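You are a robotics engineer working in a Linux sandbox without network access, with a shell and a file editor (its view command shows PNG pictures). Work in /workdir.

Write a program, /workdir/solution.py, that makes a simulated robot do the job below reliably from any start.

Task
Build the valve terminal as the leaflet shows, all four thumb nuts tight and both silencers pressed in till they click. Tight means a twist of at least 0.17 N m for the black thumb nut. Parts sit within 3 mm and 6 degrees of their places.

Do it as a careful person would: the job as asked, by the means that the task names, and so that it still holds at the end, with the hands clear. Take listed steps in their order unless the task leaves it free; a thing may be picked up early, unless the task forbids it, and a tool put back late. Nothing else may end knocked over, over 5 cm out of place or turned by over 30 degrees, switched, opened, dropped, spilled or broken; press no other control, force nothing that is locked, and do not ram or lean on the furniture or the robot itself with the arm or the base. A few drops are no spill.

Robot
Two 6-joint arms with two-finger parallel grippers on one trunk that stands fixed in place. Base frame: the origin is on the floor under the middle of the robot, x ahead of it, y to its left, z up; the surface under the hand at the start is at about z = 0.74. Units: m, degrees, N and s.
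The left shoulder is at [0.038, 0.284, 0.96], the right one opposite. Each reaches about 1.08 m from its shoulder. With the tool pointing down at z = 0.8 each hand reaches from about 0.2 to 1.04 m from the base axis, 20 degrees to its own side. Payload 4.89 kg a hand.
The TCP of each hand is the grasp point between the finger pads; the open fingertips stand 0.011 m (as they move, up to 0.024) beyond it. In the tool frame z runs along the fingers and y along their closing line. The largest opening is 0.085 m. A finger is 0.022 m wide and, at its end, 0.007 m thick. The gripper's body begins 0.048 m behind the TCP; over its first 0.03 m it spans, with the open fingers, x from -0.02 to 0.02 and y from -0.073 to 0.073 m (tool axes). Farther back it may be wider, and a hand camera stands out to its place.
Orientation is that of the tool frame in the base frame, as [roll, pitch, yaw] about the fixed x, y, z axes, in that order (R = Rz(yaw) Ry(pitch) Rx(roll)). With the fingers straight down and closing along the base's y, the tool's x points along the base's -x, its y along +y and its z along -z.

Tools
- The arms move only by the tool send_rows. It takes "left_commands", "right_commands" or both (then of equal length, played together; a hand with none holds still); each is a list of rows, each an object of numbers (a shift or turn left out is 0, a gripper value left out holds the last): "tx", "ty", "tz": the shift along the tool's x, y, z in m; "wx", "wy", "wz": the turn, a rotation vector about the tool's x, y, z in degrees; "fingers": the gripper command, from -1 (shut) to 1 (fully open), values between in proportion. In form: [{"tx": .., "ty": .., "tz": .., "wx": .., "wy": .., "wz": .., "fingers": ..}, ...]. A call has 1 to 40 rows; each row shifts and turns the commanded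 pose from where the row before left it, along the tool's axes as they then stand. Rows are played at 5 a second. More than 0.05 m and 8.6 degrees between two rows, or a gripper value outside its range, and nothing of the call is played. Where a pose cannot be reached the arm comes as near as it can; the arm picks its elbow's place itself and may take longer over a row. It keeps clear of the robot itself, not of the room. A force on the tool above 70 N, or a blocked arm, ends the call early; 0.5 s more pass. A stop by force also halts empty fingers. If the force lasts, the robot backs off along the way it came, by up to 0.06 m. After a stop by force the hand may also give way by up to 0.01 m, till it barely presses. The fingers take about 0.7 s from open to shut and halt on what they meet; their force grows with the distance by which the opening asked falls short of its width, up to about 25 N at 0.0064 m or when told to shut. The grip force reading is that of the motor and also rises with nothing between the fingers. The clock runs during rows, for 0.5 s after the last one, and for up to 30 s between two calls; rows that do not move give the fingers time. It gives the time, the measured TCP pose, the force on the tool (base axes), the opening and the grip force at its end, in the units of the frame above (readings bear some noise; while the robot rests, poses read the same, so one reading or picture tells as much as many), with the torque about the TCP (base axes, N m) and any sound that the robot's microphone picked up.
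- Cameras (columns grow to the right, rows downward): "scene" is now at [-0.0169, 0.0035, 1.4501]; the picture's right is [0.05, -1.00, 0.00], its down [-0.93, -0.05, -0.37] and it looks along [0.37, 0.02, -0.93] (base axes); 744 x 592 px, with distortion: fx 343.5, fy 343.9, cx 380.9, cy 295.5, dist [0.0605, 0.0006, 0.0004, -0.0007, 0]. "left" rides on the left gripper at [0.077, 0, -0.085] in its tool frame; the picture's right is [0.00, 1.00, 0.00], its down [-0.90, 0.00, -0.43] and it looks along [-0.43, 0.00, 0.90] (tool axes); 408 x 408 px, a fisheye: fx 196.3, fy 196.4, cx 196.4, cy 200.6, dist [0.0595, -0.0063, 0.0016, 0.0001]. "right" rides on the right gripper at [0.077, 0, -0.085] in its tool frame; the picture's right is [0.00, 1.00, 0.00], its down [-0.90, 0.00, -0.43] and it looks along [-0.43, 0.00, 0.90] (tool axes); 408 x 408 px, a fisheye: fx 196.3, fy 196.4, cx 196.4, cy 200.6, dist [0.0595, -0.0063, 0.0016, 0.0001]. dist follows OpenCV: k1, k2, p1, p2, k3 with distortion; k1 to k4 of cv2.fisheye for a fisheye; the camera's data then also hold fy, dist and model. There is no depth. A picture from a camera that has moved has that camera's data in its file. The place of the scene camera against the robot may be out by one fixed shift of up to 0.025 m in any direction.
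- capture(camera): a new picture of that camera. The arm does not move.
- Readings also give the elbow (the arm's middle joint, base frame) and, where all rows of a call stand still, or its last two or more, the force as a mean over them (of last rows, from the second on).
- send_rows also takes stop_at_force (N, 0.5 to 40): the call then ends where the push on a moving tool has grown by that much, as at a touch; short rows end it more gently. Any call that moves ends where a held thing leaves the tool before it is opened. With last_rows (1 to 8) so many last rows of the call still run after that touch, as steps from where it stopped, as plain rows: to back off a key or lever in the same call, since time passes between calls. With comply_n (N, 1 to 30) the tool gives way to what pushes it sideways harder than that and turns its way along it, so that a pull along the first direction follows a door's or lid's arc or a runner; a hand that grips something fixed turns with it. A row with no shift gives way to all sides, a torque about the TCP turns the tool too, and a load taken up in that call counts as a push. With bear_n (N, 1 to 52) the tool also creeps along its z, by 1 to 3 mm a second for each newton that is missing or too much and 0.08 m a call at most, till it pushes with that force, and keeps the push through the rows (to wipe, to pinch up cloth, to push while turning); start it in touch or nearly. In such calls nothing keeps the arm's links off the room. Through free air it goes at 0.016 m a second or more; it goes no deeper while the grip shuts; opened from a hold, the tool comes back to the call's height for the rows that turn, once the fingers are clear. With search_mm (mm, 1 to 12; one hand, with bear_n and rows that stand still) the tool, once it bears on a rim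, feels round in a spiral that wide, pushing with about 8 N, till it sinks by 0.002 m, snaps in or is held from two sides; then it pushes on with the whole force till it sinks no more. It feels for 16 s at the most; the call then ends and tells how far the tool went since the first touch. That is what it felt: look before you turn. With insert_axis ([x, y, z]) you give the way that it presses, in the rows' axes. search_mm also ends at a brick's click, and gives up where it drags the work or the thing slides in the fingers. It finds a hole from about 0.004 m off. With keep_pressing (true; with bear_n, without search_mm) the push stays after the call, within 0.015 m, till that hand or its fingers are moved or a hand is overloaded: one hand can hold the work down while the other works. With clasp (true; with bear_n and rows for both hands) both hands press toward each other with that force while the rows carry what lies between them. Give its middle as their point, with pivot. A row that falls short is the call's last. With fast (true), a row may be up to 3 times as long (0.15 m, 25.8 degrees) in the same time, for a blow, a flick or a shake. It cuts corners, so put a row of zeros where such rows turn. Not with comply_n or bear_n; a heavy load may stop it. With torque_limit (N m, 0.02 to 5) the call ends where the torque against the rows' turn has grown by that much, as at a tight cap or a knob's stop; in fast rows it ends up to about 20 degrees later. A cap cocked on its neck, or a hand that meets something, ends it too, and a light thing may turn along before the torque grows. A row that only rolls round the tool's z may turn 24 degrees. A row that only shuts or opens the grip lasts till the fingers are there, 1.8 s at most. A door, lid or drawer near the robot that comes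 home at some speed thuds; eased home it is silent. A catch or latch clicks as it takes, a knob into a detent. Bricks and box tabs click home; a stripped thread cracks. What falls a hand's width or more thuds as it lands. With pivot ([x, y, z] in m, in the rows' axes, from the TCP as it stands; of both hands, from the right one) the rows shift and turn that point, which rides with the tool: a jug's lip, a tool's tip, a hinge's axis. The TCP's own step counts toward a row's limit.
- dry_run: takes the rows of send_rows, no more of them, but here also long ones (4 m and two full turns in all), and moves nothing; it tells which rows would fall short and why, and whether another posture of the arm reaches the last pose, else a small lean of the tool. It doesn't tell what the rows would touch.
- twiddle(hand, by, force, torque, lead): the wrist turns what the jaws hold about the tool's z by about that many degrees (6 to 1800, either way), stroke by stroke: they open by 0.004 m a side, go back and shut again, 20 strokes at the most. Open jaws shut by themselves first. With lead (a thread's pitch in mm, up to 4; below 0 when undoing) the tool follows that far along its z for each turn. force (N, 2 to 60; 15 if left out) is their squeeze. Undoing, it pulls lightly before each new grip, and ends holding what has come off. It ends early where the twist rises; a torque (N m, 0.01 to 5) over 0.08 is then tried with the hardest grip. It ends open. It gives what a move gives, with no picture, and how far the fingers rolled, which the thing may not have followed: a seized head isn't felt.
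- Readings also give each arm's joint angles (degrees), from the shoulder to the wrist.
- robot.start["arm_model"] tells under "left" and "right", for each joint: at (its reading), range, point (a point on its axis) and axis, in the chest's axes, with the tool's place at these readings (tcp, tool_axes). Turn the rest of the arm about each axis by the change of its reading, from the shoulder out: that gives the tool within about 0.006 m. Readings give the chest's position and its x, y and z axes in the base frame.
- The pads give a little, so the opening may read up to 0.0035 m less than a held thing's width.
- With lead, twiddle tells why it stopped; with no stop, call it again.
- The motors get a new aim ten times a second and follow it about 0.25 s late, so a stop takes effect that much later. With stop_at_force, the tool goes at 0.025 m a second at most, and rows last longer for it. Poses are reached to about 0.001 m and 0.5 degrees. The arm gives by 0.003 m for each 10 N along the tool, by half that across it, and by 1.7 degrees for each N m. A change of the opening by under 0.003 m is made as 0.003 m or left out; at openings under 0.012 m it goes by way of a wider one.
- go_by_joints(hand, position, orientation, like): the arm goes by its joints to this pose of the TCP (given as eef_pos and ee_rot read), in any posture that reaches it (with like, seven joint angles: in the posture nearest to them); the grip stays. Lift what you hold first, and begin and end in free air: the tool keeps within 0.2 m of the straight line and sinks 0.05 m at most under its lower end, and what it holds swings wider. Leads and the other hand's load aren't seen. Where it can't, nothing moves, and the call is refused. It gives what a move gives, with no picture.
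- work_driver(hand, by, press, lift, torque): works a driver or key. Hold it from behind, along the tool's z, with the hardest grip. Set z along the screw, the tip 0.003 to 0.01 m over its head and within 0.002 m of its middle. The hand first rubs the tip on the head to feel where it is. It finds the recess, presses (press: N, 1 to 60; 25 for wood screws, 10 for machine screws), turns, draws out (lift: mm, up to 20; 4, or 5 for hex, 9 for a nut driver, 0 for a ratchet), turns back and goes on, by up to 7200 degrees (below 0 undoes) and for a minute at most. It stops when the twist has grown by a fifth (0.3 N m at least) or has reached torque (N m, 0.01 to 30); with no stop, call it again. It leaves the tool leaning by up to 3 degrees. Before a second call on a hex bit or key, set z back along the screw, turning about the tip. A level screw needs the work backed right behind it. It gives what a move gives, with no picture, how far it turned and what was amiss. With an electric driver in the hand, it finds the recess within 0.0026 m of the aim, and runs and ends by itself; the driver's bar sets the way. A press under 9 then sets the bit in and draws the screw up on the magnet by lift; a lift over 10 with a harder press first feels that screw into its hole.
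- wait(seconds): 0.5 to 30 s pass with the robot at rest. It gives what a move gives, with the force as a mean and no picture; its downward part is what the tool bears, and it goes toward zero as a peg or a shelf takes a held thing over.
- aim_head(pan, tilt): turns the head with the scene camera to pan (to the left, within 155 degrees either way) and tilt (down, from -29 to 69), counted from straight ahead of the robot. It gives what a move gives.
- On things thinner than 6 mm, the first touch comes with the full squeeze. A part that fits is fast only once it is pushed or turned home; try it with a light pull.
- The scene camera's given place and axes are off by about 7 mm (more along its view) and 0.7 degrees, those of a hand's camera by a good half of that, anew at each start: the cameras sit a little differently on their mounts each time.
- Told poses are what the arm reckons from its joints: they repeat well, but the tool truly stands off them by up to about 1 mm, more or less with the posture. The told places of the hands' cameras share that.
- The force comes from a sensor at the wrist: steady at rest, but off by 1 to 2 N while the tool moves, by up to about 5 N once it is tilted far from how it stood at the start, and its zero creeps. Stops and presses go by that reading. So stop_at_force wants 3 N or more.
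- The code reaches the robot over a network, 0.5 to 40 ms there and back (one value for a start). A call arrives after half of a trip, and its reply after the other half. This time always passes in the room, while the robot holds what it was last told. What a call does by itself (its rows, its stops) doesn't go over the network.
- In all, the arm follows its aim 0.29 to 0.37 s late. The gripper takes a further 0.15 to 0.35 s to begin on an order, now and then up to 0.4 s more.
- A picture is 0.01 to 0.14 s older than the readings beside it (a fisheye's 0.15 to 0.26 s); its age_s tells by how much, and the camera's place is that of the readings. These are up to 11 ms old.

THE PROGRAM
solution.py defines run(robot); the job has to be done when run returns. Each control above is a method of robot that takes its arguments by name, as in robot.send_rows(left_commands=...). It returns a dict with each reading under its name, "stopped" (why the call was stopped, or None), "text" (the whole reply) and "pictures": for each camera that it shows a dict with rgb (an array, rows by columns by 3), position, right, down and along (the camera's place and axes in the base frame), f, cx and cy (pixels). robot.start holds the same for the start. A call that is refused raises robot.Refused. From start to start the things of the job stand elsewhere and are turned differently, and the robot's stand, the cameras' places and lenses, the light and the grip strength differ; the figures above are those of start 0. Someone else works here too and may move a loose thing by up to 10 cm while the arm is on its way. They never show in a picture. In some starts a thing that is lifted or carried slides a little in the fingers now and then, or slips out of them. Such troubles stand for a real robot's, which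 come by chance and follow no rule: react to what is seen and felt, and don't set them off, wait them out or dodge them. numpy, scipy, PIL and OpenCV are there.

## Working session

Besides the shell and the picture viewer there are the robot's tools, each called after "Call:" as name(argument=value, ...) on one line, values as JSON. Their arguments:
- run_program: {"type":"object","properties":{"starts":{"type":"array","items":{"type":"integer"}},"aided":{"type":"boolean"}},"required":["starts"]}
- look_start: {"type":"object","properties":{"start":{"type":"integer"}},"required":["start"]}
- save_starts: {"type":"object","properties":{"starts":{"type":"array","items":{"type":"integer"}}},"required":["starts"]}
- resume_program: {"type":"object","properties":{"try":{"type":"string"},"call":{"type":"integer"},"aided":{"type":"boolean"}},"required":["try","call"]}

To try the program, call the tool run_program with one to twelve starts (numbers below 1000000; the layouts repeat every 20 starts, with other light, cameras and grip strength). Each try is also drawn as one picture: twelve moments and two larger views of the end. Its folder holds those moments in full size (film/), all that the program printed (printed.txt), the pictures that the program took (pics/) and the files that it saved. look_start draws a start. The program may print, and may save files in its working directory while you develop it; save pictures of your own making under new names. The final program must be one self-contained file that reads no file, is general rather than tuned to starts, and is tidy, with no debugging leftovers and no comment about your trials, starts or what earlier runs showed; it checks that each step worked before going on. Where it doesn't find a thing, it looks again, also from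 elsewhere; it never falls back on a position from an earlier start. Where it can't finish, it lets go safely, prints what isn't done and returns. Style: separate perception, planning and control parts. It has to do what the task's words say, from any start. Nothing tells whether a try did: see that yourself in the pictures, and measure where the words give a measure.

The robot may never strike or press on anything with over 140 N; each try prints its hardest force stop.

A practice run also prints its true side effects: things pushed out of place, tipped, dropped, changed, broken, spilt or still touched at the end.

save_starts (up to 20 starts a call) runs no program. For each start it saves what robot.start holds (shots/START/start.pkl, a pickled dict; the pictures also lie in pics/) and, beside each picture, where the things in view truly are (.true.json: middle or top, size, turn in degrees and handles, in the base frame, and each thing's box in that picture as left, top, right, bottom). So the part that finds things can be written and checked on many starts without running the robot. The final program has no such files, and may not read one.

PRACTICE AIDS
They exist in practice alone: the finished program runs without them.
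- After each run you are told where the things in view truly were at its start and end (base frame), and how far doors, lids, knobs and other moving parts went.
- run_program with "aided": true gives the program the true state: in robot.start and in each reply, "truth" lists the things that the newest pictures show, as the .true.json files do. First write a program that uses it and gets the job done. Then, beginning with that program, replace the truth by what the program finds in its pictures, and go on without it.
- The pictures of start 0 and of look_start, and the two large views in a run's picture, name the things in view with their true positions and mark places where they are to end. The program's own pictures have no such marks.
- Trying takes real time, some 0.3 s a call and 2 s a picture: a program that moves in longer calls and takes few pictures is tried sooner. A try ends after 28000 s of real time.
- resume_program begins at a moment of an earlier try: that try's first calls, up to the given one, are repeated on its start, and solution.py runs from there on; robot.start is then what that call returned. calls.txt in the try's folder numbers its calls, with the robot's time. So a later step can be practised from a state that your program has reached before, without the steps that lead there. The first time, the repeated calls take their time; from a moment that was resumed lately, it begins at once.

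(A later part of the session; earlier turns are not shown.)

```bash
cd /workdir/dev/src; cat a_geom.py b_shapes.py c_things.py
```

```text
import functools
import itertools
from dataclasses import dataclass, replace

import cv2
import numpy as np
from scipy import ndimage
from scipy.optimize import least_squares
from scipy.spatial.transform import Rotation

# =====================================================================================
# Geometry.  Lengths are in metres, angles in degrees, poses are 4 x 4 matrices.
# =====================================================================================

MM = 0.001
X, Y, Z = np.eye(3)
HANDS = ("left", "right")


def unit(v):
    return v / (np.linalg.norm(v, axis=-1, keepdims=True) + 1e-12)


def pose(position=(0, 0, 0), rotation=np.eye(3)):
    result = np.eye(4)
    result[:3, :3], result[:3, 3] = rotation, position
    return result


def spin(vector):
    """The rotation matrix of a rotation vector."""
    return cv2.Rodrigues(np.radians(np.asarray(vector, float)))[0]


def spin_of(rotation):
    return Rotation.from_matrix(rotation).as_rotvec(degrees=True)


def turned(vector):
    return pose(rotation=spin(vector))


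def shifted(frame, by):
    return pose(frame[:3, 3] + by, frame[:3, :3])


def inverse(frame):
    return pose(-frame[:3, :3].T @ frame[:3, 3], frame[:3, :3].T)


def carry(frame, points):
    return np.asarray(points, float) @ frame[:3, :3].T + frame[:3, 3]


def angle_between(a, b):
    return np.degrees(np.arccos(np.clip(unit(a) @ unit(b), -1, 1)))


def swing(a, b):
    """The rotation vector of the shortest turn from direction a to direction b."""
    axis = np.cross(a, b)
    return unit(axis if np.linalg.norm(axis) > 1e-9 else np.cross(a, (0, 1, 0.01))) * angle_between(a, b)


def heading(vector):
    return np.degrees(np.arctan2(vector[1], vector[0]))


def wrap(angle):
    return (angle + 180) % 360 - 180


def gap(a, b):
    """Distance and angle between two poses."""
    return np.linalg.norm(a[:3, 3] - b[:3, 3]), np.linalg.norm(spin_of(a[:3, :3].T @ b[:3, :3]))


FINGERS_DOWN = np.diag([-1.0, 1.0, -1.0])


def pointing_down(position, yaw=0.0, lean=0.0):
    """A tool pose. At yaw 0 the camera is on the robot's side; a positive lean raises it."""
    return pose(position, spin(Z * yaw) @ spin(Y * lean) @ FINGERS_DOWN)

class Solid:
    """A convex prism between two outlines (in mm), and points along its edges.

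    A smooth solid is round: its side edges show only as its outline.  A mark is a patch of
    paint on the solid listed before it.  Only the edges of sharp solids are looked for."""

    def __init__(self, low, high, paint=None, smooth=False, mark=False, sharp=True):
        low, high = np.array(low, float) * MM, np.array(high, float) * MM
        self.paint, self.mark, self.sharp, self.corners = paint, mark, sharp, np.vstack([low, high])
        self.middle = self.corners.mean(axis=0)
        low_next, high_next = np.roll(low, -1, axis=0), np.roll(high, -1, axis=0)
        sides = unit(np.cross(low_next - low, high - low))
        sides *= np.sign(np.sum(sides * (low - self.middle), axis=1))[:, None]
        lid = unit(np.cross(high[1] - high[0], high[2] - high[0]))
        lid *= np.sign(lid @ (high[0] - self.middle))
        self.lid, self.normals = lid, np.vstack([sides, lid, -lid])
        self.offsets = (self.corners @ self.normals.T).max(axis=0)
        edges = [(a, b, lid if mark else side, lid, False) for a, b, side in zip(high, high_next, sides)]
        if not mark:
            edges += [(a, b, side, -lid, False) for a, b, side in zip(low, low_next, sides)]
            edges += [(*edge, smooth) for edge in zip(low, high, np.roll(sides, 1, axis=0), sides)]
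        counts = [int(np.clip(np.linalg.norm(b - a) / (1.5 * MM), 1, 60)) for a, b, *_ in edges]
        start, end, one, other, self.smooth = (np.repeat(column, counts, axis=0) for column in zip(*edges))
        along = np.concatenate([(np.arange(count) + 0.5) / count for count in counts])
        self.points, self.tangents = start + along[:, None] * (end - start), unit(end - start)
        self.faces = np.stack([one, other])

    def blocks(self, eye, points):
        """Which of the points this solid hides from the eye."""
        closing = (points - eye) @ self.normals.T
        cuts = (self.offsets - self.normals @ eye) / np.where(closing == 0, 1e-12, closing)
        enter = np.where(closing < 0, cuts, -np.inf).max(axis=1)
        return (enter < np.where(closing >= 0, cuts, np.inf).min(axis=1)) & (enter > 0) & (enter < 0.995)


def box(x, y, z, paint=None, **options):
    outline = [(x[0], y[0]), (x[1], y[0]), (x[1], y[1]), (x[0], y[1])]
    return Solid([(*p, z[0]) for p in outline], [(*p, z[1]) for p in outline], paint, **options)


def cylinder(x, y, radius, z, paint=None, top_radius=None, **options):
    angles = np.linspace(0, 2 * np.pi, 24 if radius > 5 else 16, endpoint=False)
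    ring = lambda r, height: [(x + r * np.cos(a), y + r * np.sin(a), height) for a in angles]
    return Solid(ring(radius, z[0]), ring(top_radius or radius, z[1]), paint, smooth=True, **options)


def slab(x, outline, paint=None):
    """A prism along x with an outline in y and z."""
    return Solid([(x[0], *p) for p in outline], [(x[1], *p) for p in outline], paint)


def spot(x, y, z, radius, paint, facing=1):
    return cylinder(x, y, radius, (z, z + 0.02 * facing), paint, mark=True)


def patch(x, y, z, paint):
    return box(x, y, (z, z + 0.02), paint, mark=True)


class Shape:
    """A rigid thing made of solids."""

    def __init__(self, *solids):
        self.solids = solids
        self.hull = [solid for solid in solids if not solid.mark]
        self.corners = np.vstack([solid.corners for solid in self.hull])
        self.low, self.high = self.corners.min(axis=0), self.corners.max(axis=0)
        self.middle = (self.low + self.high) / 2
        self.normals = np.vstack([solid.normals for solid in self.hull])
        self.offsets = np.concatenate([solid.offsets for solid in self.hull])
        self.firsts = np.cumsum([0] + [len(solid.offsets) for solid in self.hull[:-1]])
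        self.skin = np.vstack([self.corners] + [s.points[::max(2, len(s.points) // 150)] for s in self.hull])

    def distance(self, points, limit):
        """How near the nearest of the points comes (negative inside), at most limit."""
        points = points[np.all((points > self.low - limit) & (points < self.high + limit), axis=1)]
        if not len(points):
            return limit
        heights = self.normals @ points.T - self.offsets[:, None]
        return min(limit, np.maximum.reduceat(heights, self.firsts, axis=0).min())


@dataclass(eq=False)
class Body:
    """A shape at a pose."""
    shape: Shape
    pose: np.ndarray

    @property
    def middle(self):
        return carry(self.pose, self.shape.middle)

    def moved(self, shift, turn=(0, 0, 0)):
        """The body shifted, and turned about its middle."""
        middle = self.middle
        return replace(self, pose=pose(middle + shift, spin(turn)) @ shifted(self.pose, -middle))

    def distance(self, other, limit):
        """The gap to another body (negative where they overlap), at most limit."""
        into = inverse(self.pose) @ other.pose
        corners = carry(into, other.shape.corners)
        if np.any(corners.min(axis=0) > self.shape.high + limit) or np.any(corners.max(axis=0) < self.shape.low - limit):
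            return limit
        return min(self.shape.distance(carry(into, other.shape.skin), limit),
                   other.shape.distance(carry(inverse(into), self.shape.skin), limit))


# =====================================================================================
# The things of the job, and the hand.  Shapes are given in mm.
# =====================================================================================

TABLE_HEIGHT = 0.74
MAT_TOP = TABLE_HEIGHT + 0.012
MANIFOLD_TOP = MAT_TOP + 0.0374
STATIONS = (-104, -52, 0, 52)
STUD_Y = 24
PORTS = ((109.7, 25), (109.7, -25))


def fingertip(width):
    """How far the fingertips stand beyond the TCP at an opening; they move on an arc."""
    return np.sqrt(0.0572 ** 2 - (width / 2 - 0.0052) ** 2) - 0.0325


@functools.lru_cache(maxsize=None)
def hand_shape(width_mm):
    """The gripper, its camera and the wrist in the tool frame."""
    tip, pad = fingertip(width_mm * MM) / MM, width_mm / 2
    links = (((-11, 11), [(pad, tip), (pad + 7.5, tip), (pad + 13, tip - 16), (pad + 13, tip - 38), (pad, tip - 38)]),
             ((-14, 14), [(pad + 3, tip - 39), (pad + 14, tip - 38), (pad + 31, tip - 45), (pad + 3, tip - 53)]),
             ((-20, 20), [(pad + 2, tip - 42), (pad + 13, tip - 45), (19, -84), (7, -84)]),
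             ((-14, 14), [(pad + 15, tip - 48), (pad + 31, tip - 45), (69, -68), (66, -90), (20, -90)]))
    fingers = [slab(x, [(side * y, z) for y, z in outline]) for x, outline in links for side in (1, -1)]
    return Shape(*fingers, box((-20, 20), (-42, 42), (-97, -52)), box((-57, 38), (-38, 38), (-115, -76)),
                 cylinder(0, 0, 44, (-200, -97)), box((38, 100), (-17, 17), (-116, -78)))


CAMERA_MOUNT = pose((0.077, 0, -0.0843), spin(Y * -25.5) @ spin(Z * 90))

TABLE = Shape(box((-800, 800), (-190, 700), (-70, -12)))
WORK_AREA = box((-570, 570), (-180, 480), (-13, -12))
MAT = Shape(box((-400, 400), (-160, 160), (-12, 0), "teal"),
            box((-106, 66), (-155, -137), (0, 0.02), "grey", mark=True, sharp=False),
            *(cylinder(310, y, 10.5, (0, 18), "print", sharp=False) for y in (40, 100)))
LEAFLET = Shape(slab((-210, 210), [(-96, 0), (96, 0), (39, 265)], "print"))
MANIFOLD = Shape(
    box((-145, 145), (-66, 66), (-38, -30), "grey"),
    box((-130, 130), (-46, 46), (-30, 0), "grey"),
    *(spot(x, y, 0, 3.8, "black") for x in STATIONS for y in (-16, -4, 8)),
    box((-122, 70), (-64, -46), (-30, -9), "print", sharp=False),
    *(cylinder(x, STUD_Y, 2.8, (0, 27 if x > 0 else 71), "grey") for x in STATIONS),
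    *(cylinder(x, -30, 2.5, (0, 10), "grey") for x in STATIONS),
    *(solid for x, y in PORTS for solid in (cylinder(x, y, 7.5, (0, 18), "grey"), spot(x, y, 18, 4.2, "black"))))


def valve_shape(paint):
    return Shape(box((-13, 13), (-45, 45), (0, 30), paint), spot(0, STUD_Y, 30, 3.2, "black"),
                 box((-12, 12), (-44, 8), (30, 44), paint), patch((-11, 11), (-21.5, -5.5), 44, "grey"),
                 spot(0, -34.4, 44.5, 3.5, "yellow"))


PLATE = Shape(box((-13, 13), (-45, 45), (0, 16), "red"),
              *(spot(0, y, z, 3.2, "black", facing) for y in (STUD_Y, -30) for z, facing in ((16, 1), (0, -1))),
              patch((-9.5, 9.5), (-10, -6), 16, "lettering"))
COIL = Shape(box((-14, 14), (-16, 16), (0, 30), "black"),
             spot(0, 0, 30, 3.2, "black"), spot(0, 0, 0, 3.2, "black", facing=-1),
             box((-11, 11), (16, 30), (5, 25), "grey"), spot(0, 23.5, 25.5, 2.2, "yellow"))
NUT = Shape(cylinder(0, 0, 7, (0, 5), "black"), spot(0, 0, 0, 3.2, "black", facing=-1),
            cylinder(0, 0, 12.5, (5, 15), "black"), spot(0, 0, 15, 3.2, "black"))
SILENCER = Shape(cylinder(0, 0, 4, (0, 16), "grey"), cylinder(0, 0, 9, (16, 52), "grey"),
                 cylinder(0, 0, 9, (52, 55), "grey", top_radius=7))


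@dataclass(eq=False)
class Kind:
    """A kind of part. In its own frame z is up when it is mounted.

    Its twins are half turns about the middle that leave its outline the same, its slants
    the tilts at which it may lean on an edge while its outline hardly shows it."""
    name: str
    shape: Shape
    count: int
    round: bool = False
    twins: tuple = ()
    slants: tuple = ()

    @property
    def paint(self):
        return self.shape.solids[0].paint

    @property
    def rests(self):
        """The directions that may point up when it lies on a flat surface."""
        return (Z, X, -Z) if self.round else (Z, X, -X, Y, -Y, -Z)


KINDS = {kind.name: kind for kind in (
    *(Kind(f"{paint} valve", valve_shape(paint), 1) for paint in ("blue", "green", "orange")),
    Kind("red plate", PLATE, 1, twins=(X, Y, Z)),
    Kind("coil", COIL, 3, twins=(Y,)),
    Kind("thumb nut", NUT, 4, round=True, slants=(28, 55, 125)),
    Kind("silencer", SILENCER, 2, round=True))}


@dataclass(eq=False)
class Part(Body):
    kind: Kind = None
    quality: float = 0.0
```

```bash
cd /workdir/dev/src; cat d_picture.py e_survey.py
```

```text
# =====================================================================================
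# Perception
# =====================================================================================

class Camera:
    """A lens, its place on its carrier, and the colour that the mat has in its pictures."""

    FISHEYE_FIELD = 231

    def __init__(self, data, mount):
        self.mount, self.teal = mount, self.mat_colour(data["rgb"])
        height, width = data["rgb"].shape[:2]
        lens = np.array([[data["f"], 0, data["cx"]], [0, data["fy"], data["cy"]], [0, 0, 1]])
        fisheye = data["model"] == "fisheye"
        self.size = (640, 640) if fisheye else (width, height)
        self.focal = data["f"] * (1.1 if fisheye else 1)
        self.centre = np.array(self.size) / 2
        straight = np.array([[self.focal, 0, self.centre[0]], [0, self.focal, self.centre[1]], [0, 0, 1]])
        self.maps = (cv2.fisheye if fisheye else cv2).initUndistortRectifyMap(
            lens, np.array(data["dist"], float), np.eye(3), straight, self.size, cv2.CV_32FC1)
        u, v = self.maps
        self.field = (u > 2) & (u < width - 3) & (v > 2) & (v < height - 3)
        if fisheye:
            self.field &= np.hypot(u - data["cx"], v - data["cy"]) < self.FISHEYE_FIELD

    @staticmethod
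    def mat_colour(rgb):
        colours = cv2.blur(rgb, (5, 5)).reshape(-1, 3).astype(np.float32)
        red, green, blue = colours.T
        teal = (green > 35) & (red < 0.8 * green) & (red > 0.5 * green) & (abs(blue - 0.96 * green) < 0.16 * green)
        return np.median(colours[teal], axis=0) if teal.sum() > 300 else np.float32((64, 94, 90))


class Picture:
    """An undistorted picture. The carrier is the pose of what the camera rides on."""

    def __init__(self, rgb, camera, carrier, hand=None):
        self.camera, self.carrier = camera, carrier
        self.rgb = cv2.remap(rgb.astype(np.float32), *camera.maps, cv2.INTER_CUBIC)
        self.clear = camera.field.copy()
        if hand:
            self.clear &= ~self.mask(carrier, hand.hull[:-1], grow=3)

    @property
    def pose(self):
        return self.carrier @ self.camera.mount

    @property
    def eye(self):
        return self.pose[:3, 3]

    def pixels(self, local):
        return local[..., :2] / np.maximum(local[..., 2:], 0.002) * self.camera.focal + self.camera.centre

    def project(self, points):
        return self.pixels(carry(inverse(self.pose), points))

    @staticmethod
    def read(image, pixels):
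        """The values of an image at a list of pixels; zero outside."""
        column, row = np.round(pixels).astype(int).T
        inside = (column >= 0) & (column < image.shape[1]) & (row >= 0) & (row < image.shape[0])
        values = np.zeros((len(pixels),) + image.shape[2:], image.dtype)
        values[inside] = image[row[inside], column[inside]]
        return values

    def outlines(self, frame, solids):
        """For each solid the pixels whose convex hull it covers."""
        into = inverse(self.pose) @ frame
        for solid in solids:
            corners = carry(into, solid.corners)
            depth = corners[:, 2:] - 0.01
            if depth.min() < 0:
                ahead = depth[:, 0] > 0
                share = depth[ahead, None] / (depth[ahead, None] - depth[~ahead])
                cuts = corners[ahead, None] * (1 - share) + corners[~ahead] * share
                corners = np.vstack([corners[ahead], *cuts])
            yield self.pixels(corners)

    def mask(self, frame, solids, grow=0):
        """The pixels that these solids cover, grown by so many pixels."""
        canvas = np.zeros(self.clear.shape, np.uint8)
        for outline in self.outlines(frame, solids):
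            fill(canvas, outline, 1)
        spread = cv2.dilate if grow > 0 else cv2.erode
        return spread(canvas, np.ones((3, 3), np.uint8), iterations=abs(grow)) > 0

    def paints(self):
        """For each paint, how much each pixel looks like it, from -100 to 100.

        Bare mat and wood speak fully against a paint; other things less, as they may stand in front."""
        colour = cv2.GaussianBlur(self.rgb, (0, 0), 0.8).clip(0) / self.camera.teal * np.float32((0.63, 0.9, 0.9))
        red, green, blue = cv2.split(np.log(colour + 0.05))
        warm, cold, light = red - green, blue - green, np.log(colour.mean(axis=2) + 0.05)
        tint, hue = np.hypot(warm, cold), 0.55 * warm + cold
        margins = {
            "teal": [(0.17 - np.hypot(warm + 0.35, cold)) / 0.07, (light + 1) / 0.2],
            "wood": [(0.14 - np.hypot(warm - 0.15, cold + 0.3)) / 0.06, (light + 0.8) / 0.2],
            "blue": [(cold - 0.26) / 0.12],
            "green": [(-cold - 0.21) / 0.09, (-warm - 0.18) / 0.1],
            "orange": [(warm - 0.36) / 0.1, -hue / 0.08],
            "red": [(warm - 0.3) / 0.12, hue / 0.08],
            "yellow": [(-cold - 0.15) / 0.1, (warm + 0.15) / 0.1, (0.4 - warm) / 0.1],
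            "black": [np.maximum((0.19 - tint) / 0.07, (-light - 1.1 - np.maximum(tint, 2.5 * tint - 0.6)) / 0.2),
                      (0.1 - light) / 0.5],
            "grey": [(0.21 - tint) / 0.07, (light + 0.62) / 0.2]}
        paints = {paint: np.min(rules, axis=0).clip(-1, 1) for paint, rules in margins.items()}
        paints["black"] = cv2.dilate(paints["black"], np.ones((3, 3), np.uint8))
        floor = -0.3 - 0.7 * np.maximum(paints["teal"], paints.pop("wood")).clip(0)
        paints = {paint: (100 * np.maximum(likeness, floor) * self.clear).astype(np.int8)
                  for paint, likeness in paints.items()}
        return {**paints, "print": paints["grey"], "lettering": paints["red"]}


def fill(canvas, pixels, value):
    if len(pixels):
        cv2.fillConvexPoly(canvas, cv2.convexHull((pixels * 4 + 0.5).astype(np.int32)), value, shift=2)


def visible_edges(body, picture, others):
    """Points on the edges of a body that the picture shows, and the edges' directions."""
    eye = carry(inverse(body.pose), picture.eye)
    points, tangents = [], []
    for solid in body.shape.solids:
        one, other = np.sum(solid.faces * (solid.points - eye), axis=2) < 0
        seen = np.where(solid.smooth, one ^ other, one | other) & solid.sharp
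        points.append(carry(body.pose, solid.points[seen]))
        tangents.append(solid.tangents[seen] @ body.pose[:3, :3].T)
    points, tangents = np.vstack(points), np.vstack(tangents)
    seen = picture.read(picture.clear, picture.project(points))
    for blocker in [body, *others]:
        into = inverse(blocker.pose)
        eye, local = carry(into, picture.eye), carry(into, points)
        for solid in blocker.shape.hull:
            seen &= ~solid.blocks(eye, local)
    return points[seen], tangents[seen]


def find_edges(picture, pixels, normals, reach):
    """How far along each normal the nearest strong step in colour lies, and a weight for it."""
    steps = np.arange(-reach - 1.5, reach + 1.51, 0.5)
    line = pixels[:, None] + steps[None, :, None] * normals[:, None]
    beside = (normals[:, None, ::-1] * (1, -1))
    profile = sum(cv2.remap(picture.rgb, (line + k * beside).astype(np.float32), None, cv2.INTER_CUBIC)
                  for k in (-1, 0, 1)) / 3
    rise, steps = np.linalg.norm(profile[:, 4:] - profile[:, :-4], axis=2), steps[2:-2]
    peak = (rise * np.exp(-0.5 * (steps / reach) ** 2))[:, 1:-1].argmax(axis=1) + 1
    before, top, after = (rise[np.arange(len(peak)), peak + k] for k in (-1, 0, 1))
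    nudge = 0.5 * (before - after) / np.minimum(before - 2 * top + after, -1e-6)
    return steps[peak] + 0.5 * nudge.clip(-1, 1), np.clip((top - 7) / 22, 0, 1) * (abs(nudge) < 1)


def fit_edges(body, pictures, others, slack, axes=np.eye(3), reach=4, calibrate=False):
    """Move a body till its edges lie on those in the pictures.

    slack tells how far it may be expected to shift along and turn about the axes.  With calibrate,
    the mount of the pictures' camera is corrected too.  Gives the share of the edges that agree."""
    stiffness = 1 / np.r_[slack, [0.003] * 3, [0.4] * 3] ** 2
    total, share = np.zeros(12), 0.0
    for reach in [reach] * 3 + [max(2, reach / 2)] * 2 + [1.5] * 2:
        rows, middle = [], body.middle
        for picture in pictures:
            points, tangents = visible_edges(body, picture, others)
            if not len(points):
                continue
            pixels = picture.project(points)
            normals = unit(picture.project(points + tangents * 1e-4) - pixels)[:, ::-1] * (1, -1)
            pull = np.stack([np.sum((picture.project(points + axis * 1e-5) - pixels) * normals, axis=1) / 1e-5
                             for axis in np.eye(3)], axis=1)
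            lens = -picture.pose[:3, :3] * calibrate
            rows.append(np.c_[pull @ axes, np.radians(np.cross(points - middle, pull)) @ axes,
                              pull @ lens, np.radians(np.cross(points - picture.eye, pull)) @ lens,
                              np.transpose(find_edges(picture, pixels, normals, reach))])
        if not rows:
            return 0.0
        slopes, misses, strengths = np.split(np.vstack(rows), [12, 13], axis=1)
        step = np.zeros((12, 1))
        for _ in range(5):
            weighted = slopes * strengths / (1 + ((misses - slopes @ step) / (0.25 * reach)) ** 2)
            step = np.linalg.solve(weighted.T @ slopes + np.diag(stiffness),
                                   weighted.T @ misses - (stiffness * total)[:, None])
        shift, turn, mount_shift, mount_turn = step.reshape(4, 3)
        body.pose = body.moved(axes @ shift, axes @ turn).pose
        if calibrate:
            pictures[0].camera.mount = pictures[0].camera.mount @ pose(mount_shift, spin(mount_turn))
        total += step.ravel()
        share = np.mean((strengths > 0.1) & (abs(misses) < 0.8))
    return share


def climb(rate, steps, halvings):
    """The change, in multiples of the steps and of their halves, that a rating likes best."""
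    change = np.zeros(len(steps))
    best = rate(change)
    for level in range(halvings + 1):
        for _ in range(12):
            before = best
            for step in np.diag(steps)[np.nonzero(steps)] / 2 ** level:
                for trial in (change + step, change - step):
                    value = rate(trial)
                    if value > best:
                        best, change = value, trial
                        break
            if best == before:
                break
    return change


class Survey:
    """The paint in some pictures that no known thing accounts for."""

    def __init__(self, pictures):
        self.paints = {picture: dict(picture.paints) for picture in pictures}

    def cancel(self, picture, mask, paints):
        maps = self.paints[picture]
        for paint in paints:
            maps[paint] = np.where(mask & (maps[paint] > 0), 0, maps[paint])

    def confine(self, mat):
        """Disregard the floor, the wall and the neighbours' benches."""
        for picture in self.paints:
            self.cancel(picture, ~picture.mask(mat.pose, [WORK_AREA]), ("black", "grey", "print"))

    def explain(self, body, grow=2):
        for picture, maps in self.paints.items():
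            for paint in {solid.paint for solid in body.shape.solids}:
                mask = picture.mask(body.pose, [s for s in body.shape.solids if s.paint == paint], grow)
                self.cancel(picture, mask & ((picture.paints[paint] > 0) | (paint == "print")), list(maps))

    def views(self, point, count):
        """The nearest pictures that have the point in view."""
        seeing = [picture for picture in self.paints if picture.read(picture.clear, picture.project([point]))[0]]
        return sorted(seeing, key=lambda picture: np.linalg.norm(picture.eye - point))[:count]

    def match(self, body, picture):
        """How many pixels speak for the body standing there, less those that speak against it."""
        eye = carry(inverse(body.pose), picture.eye)
        solids = sorted(body.shape.hull, key=lambda solid: -np.sum((solid.middle - eye) ** 2))
        solids += [solid for solid in body.shape.solids if solid.mark and solid.lid @ (eye - solid.middle) > 0]
        outlines = list(picture.outlines(body.pose, solids))
        pixels = np.vstack(outlines)
        if not len(pixels):
            return 0.0
        low, high = (np.clip(corner, 0, picture.camera.size).astype(int)
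                     for corner in (pixels.min(axis=0), pixels.max(axis=0) + 2))
        if np.any(high <= low):
            return 0.0
        canvas = np.zeros((high - low)[::-1], np.uint8)
        numbers = {solid.paint: number for number, solid in enumerate(solids, 1)}
        for solid, outline in zip(solids, outlines):
            fill(canvas, outline - low, numbers[solid.paint])
        window = np.s_[low[1]:high[1], low[0]:high[0]]
        return sum(cv2.sumElems(self.paints[picture][paint][window] * (canvas == number))[0]
                   for paint, number in numbers.items()) / 100

    def rate(self, body, pictures=None):
        return sum(self.match(body, picture) for picture in pictures or self.paints)

    def adjust(self, body, steps, halvings, pictures=None, axes=np.eye(3)):
        """The body moved, in steps along and about the axes, to where it matches best."""
        moved = lambda change: body.moved(axes @ change[:3], axes @ change[3:])
        return moved(climb(lambda change: self.rate(moved(change), pictures), steps, halvings))

    def place(self, guesses, steps, halvings=3, tries=3):
        """The best match near one of the guesses."""
        guesses = sorted(guesses, key=self.rate, reverse=True)[:tries]
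        return max((self.adjust(guess, steps, halvings) for guess in guesses), key=self.rate)

    def quality(self, body, pictures):
        """From 1 for a clean match down to 0, also where the same paint goes on all round."""
        area, around = 1, []
        for picture in pictures:
            inner, near, far = (picture.mask(body.pose, body.shape.hull, grow) & picture.clear for grow in (0, 3, 7))
            area += inner.sum()
            around += list(self.paints[picture][body.shape.solids[0].paint][far & ~near] > 0)
        return self.rate(body, pictures) / area - np.mean(around or [0])


class Terrain:
    """The height of what a loose part may rest on, in cells over the work area."""

    CELL = 0.004

    def __init__(self, mat, bodies):
        self.frame, self.low = mat.pose, WORK_AREA.corners.min(axis=0)[:2]
        self.supports = [Body(TABLE, mat.pose), mat, *bodies]
        u, v = np.meshgrid(*(np.arange(a, b, self.CELL) for a, b in zip(self.low, WORK_AREA.corners.max(axis=0))))
        self.heights = np.full(u.shape, TABLE_HEIGHT, np.float32)
        broad = [carry(body.pose, solid.corners) for body in self.supports for solid in body.shape.hull
                 if np.ptp(solid.corners, axis=0)[:2].min() > 0.022]
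        for corners in sorted(broad, key=lambda corners: corners[:, 2].max()):
            fill(self.heights, self.cells(corners), corners[:, 2].max())
        self.points = carry(mat.pose, np.stack([u, v, 0 * u], axis=-1))
        self.points[..., 2] = self.heights

    def cells(self, points):
        return (carry(inverse(self.frame), points)[..., :2] - self.low) / self.CELL

    def rest(self, kind, up, yaw, point):
        """A part lying at that point with its direction up pointing upward."""
        rotation = spin(Z * yaw) @ spin(swing(up, Z))
        frame = pose(point - rotation @ kind.shape.middle, rotation)
        ground = Picture.read(self.heights, self.cells([point]))[0]
        return Part(kind.shape, shifted(frame, Z * (ground - carry(frame, kind.shape.corners)[:, 2].min())), kind)

    def uneven(self, point):
        ring = point + 0.02 * np.array([X, Y, -X, -Y])
        return np.ptp(Picture.read(self.heights, self.cells(ring))) > 0.002

    def gap(self, body):
        """How far a body is from just touching its support."""
        return abs(min(body.distance(support, 0.02) for support in self.supports))


FLAT = np.array([0.006, 0.006, 0.004, 0, 0, 12])
FREE = np.array([0.003, 0.003, 0.003, 8, 8, 8])
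SHIFT = np.array([0.003, 0.003, 0.004, 0, 0, 0])


def likely_poses(survey, terrain, kind, point, pictures):
    """Ways for a part of this kind to lie at about that point."""
    rate = lambda part: survey.rate(part, pictures)
    for halvings in (0, 1):
        guesses = []
        for up in kind.rests:
            yaws = [0] if kind.round and up[2] else range(0, 360, 20)
            guesses += sorted((terrain.rest(kind, up, yaw, point) for yaw in yaws), key=rate)[-1 - halvings:]
        flat = sorted((survey.adjust(guess, FLAT, halvings, pictures) for guess in guesses), key=rate)
        point = flat[-1].middle
    flat = [survey.adjust(part, FLAT / 4, 1, pictures) for part in flat[-4:]]
    tilted = [survey.adjust(part, FREE, 2, pictures) for part in flat]
    if kind.slants and terrain.uneven(point):
        tilted += sorted((survey.adjust(terrain.rest(kind, spin(Y * slant) @ Z, yaw, point), SHIFT, 1, pictures)
                          for slant in (90, *kind.slants) for yaw in range(0, 360, 30)), key=rate)[-24:]
    return flat + tilted


MARK_COLOURS = {"black": (-0.5, -0.5, -0.5), "yellow": (1.5, 0, -1.5), "lettering": (-1, 1, 0)}


def mark_evidence(part, pictures):
    """Above zero where the holes, the lamp and the lettering show at their places; below where they fail to."""
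    total = 0.0
    for picture, mark in itertools.product(pictures, part.shape.solids):
        middle = carry(part.pose, mark.middle)
        sight = picture.eye - middle
        facing = part.pose[:3, :3] @ mark.lid @ unit(sight)
        if not mark.mark or mark.paint not in MARK_COLOURS or facing < 0.3:
            continue
        if any(solid.blocks(carry(inverse(part.pose), picture.eye), mark.middle[None])[0] for solid in part.shape.hull):
            continue
        radius = np.ptp(mark.corners, axis=0)[:2].min() / 2
        rim = mark.corners - mark.middle
        inner, outer = (picture.project(carry(part.pose, mark.middle + offsets))
                        for offsets in (rim / 3, rim + unit(rim) * radius * 0.8))
        if picture.read(picture.clear, outer).all():
            inside, outside = (np.log(np.median(picture.read(picture.rgb, p), axis=0).clip(0) + 6) for p in (inner, outer))
            total += np.clip((inside - outside) @ MARK_COLOURS[mark.paint] - 0.15, -0.15, 0.3) * facing / (sight @ sight)
    return total / sum(1 / np.sum((picture.eye - part.middle) ** 2) for picture in pictures)


def is_level(part):
    """Whether a part lies as it would on a flat surface."""
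    up = part.pose[2, :3]
    return abs(up).max() > 0.9999 or (part.kind.round and abs(up[2]) < 0.015)


def best_pose(survey, terrain, candidates, pictures, others):
    """The candidate, or its twin, that agrees best with the paint, the edges, the marks and the support."""
    candidates = sorted(candidates, key=lambda part: survey.rate(part, pictures), reverse=True)
    most, merits = max(1, survey.rate(candidates[0], pictures)), {}
    for part in candidates:
        if merits and survey.rate(part, pictures) < 0.7 * most:
            break
        level = is_level(part) and not (part.kind.slants and terrain.uneven(part.middle) and abs(part.pose[2, 2]) < 0.5)
        tilt = 0.05 if level else 10
        agreement = fit_edges(part, pictures, others, [0.003, 0.003, 0.003, tilt, tilt, 8], reach=3)
        merit = (survey.rate(part, pictures) / most + agreement - 0.08 * (not level)
                 - 0.04 * max(0, terrain.gap(part) / MM - 1.5))
        for twin in [part] + [part.moved(0, part.pose[:3, :3] @ axis * 180) for axis in part.kind.twins]:
            merits[twin] = merit + 0.6 * mark_evidence(twin, pictures) + 0.02 * twin.pose[2, 2]
            if VERB: print('      ',part.kind.name,'tilt %.0f rate %.2f agree %.2f gap %.1f mark %.2f merit %.2f'%(angle_between(twin.pose[:3,2],Z),survey.rate(part,pictures)/most,agreement,terrain.gap(part)/MM,mark_evidence(twin, pictures),merits[twin]))
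    part = max(merits, key=merits.get)
    part.quality = survey.quality(part, pictures)
    return part


def find_parts(survey, terrain, others, near=None):
    """The loose parts that the survey's pictures show, if wished only those near a point."""
    found = []
    probes = terrain.points[None] + np.array([0.009, 0.024])[:, None, None, None] * Z
    pixels = {picture: picture.project(probes.reshape(-1, 3)) for picture in survey.paints}
    seen = sum(picture.read(picture.clear, where).astype(int) for picture, where in pixels.items())
    for paints in (["blue"], ["green"], ["orange"], ["red"], ["black", "grey"]):
        untried = (seen >= min(2, len(pixels))).reshape(probes.shape[:3])
        if near is not None:
            untried &= np.linalg.norm((probes - near)[..., :2], axis=-1) < 0.16
        for _ in range(20):
            votes = sum(np.max([picture.read(survey.paints[picture][paint], where) for paint in paints], axis=0) / 100
                        for picture, where in pixels.items())
            votes = (votes / np.maximum(seen, 1)).reshape(untried.shape).clip(-0.2)
            peaks = sum(share * ndimage.gaussian_filter(votes, (0, blur, blur)) for share, blur in ((1, 1.2), (0.5, 4)))
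            cell = np.unravel_index((peaks * untried).argmax(), peaks.shape)
            if not untried[cell] or peaks[cell] < 0.25:
                break
            untried &= np.linalg.norm((probes - probes[cell])[..., :2], axis=-1) > 0.018
            pictures = survey.views(probes[cell], 4)
            candidates = [part for kind in KINDS.values() if kind.paint in paints
                          for part in likely_poses(survey, terrain, kind, probes[cell], pictures)]
            part = best_pose(survey, terrain, candidates, pictures, others + found)
            if part.quality > 0.3:
                found.append(part)
                survey.explain(part)
    return found
```

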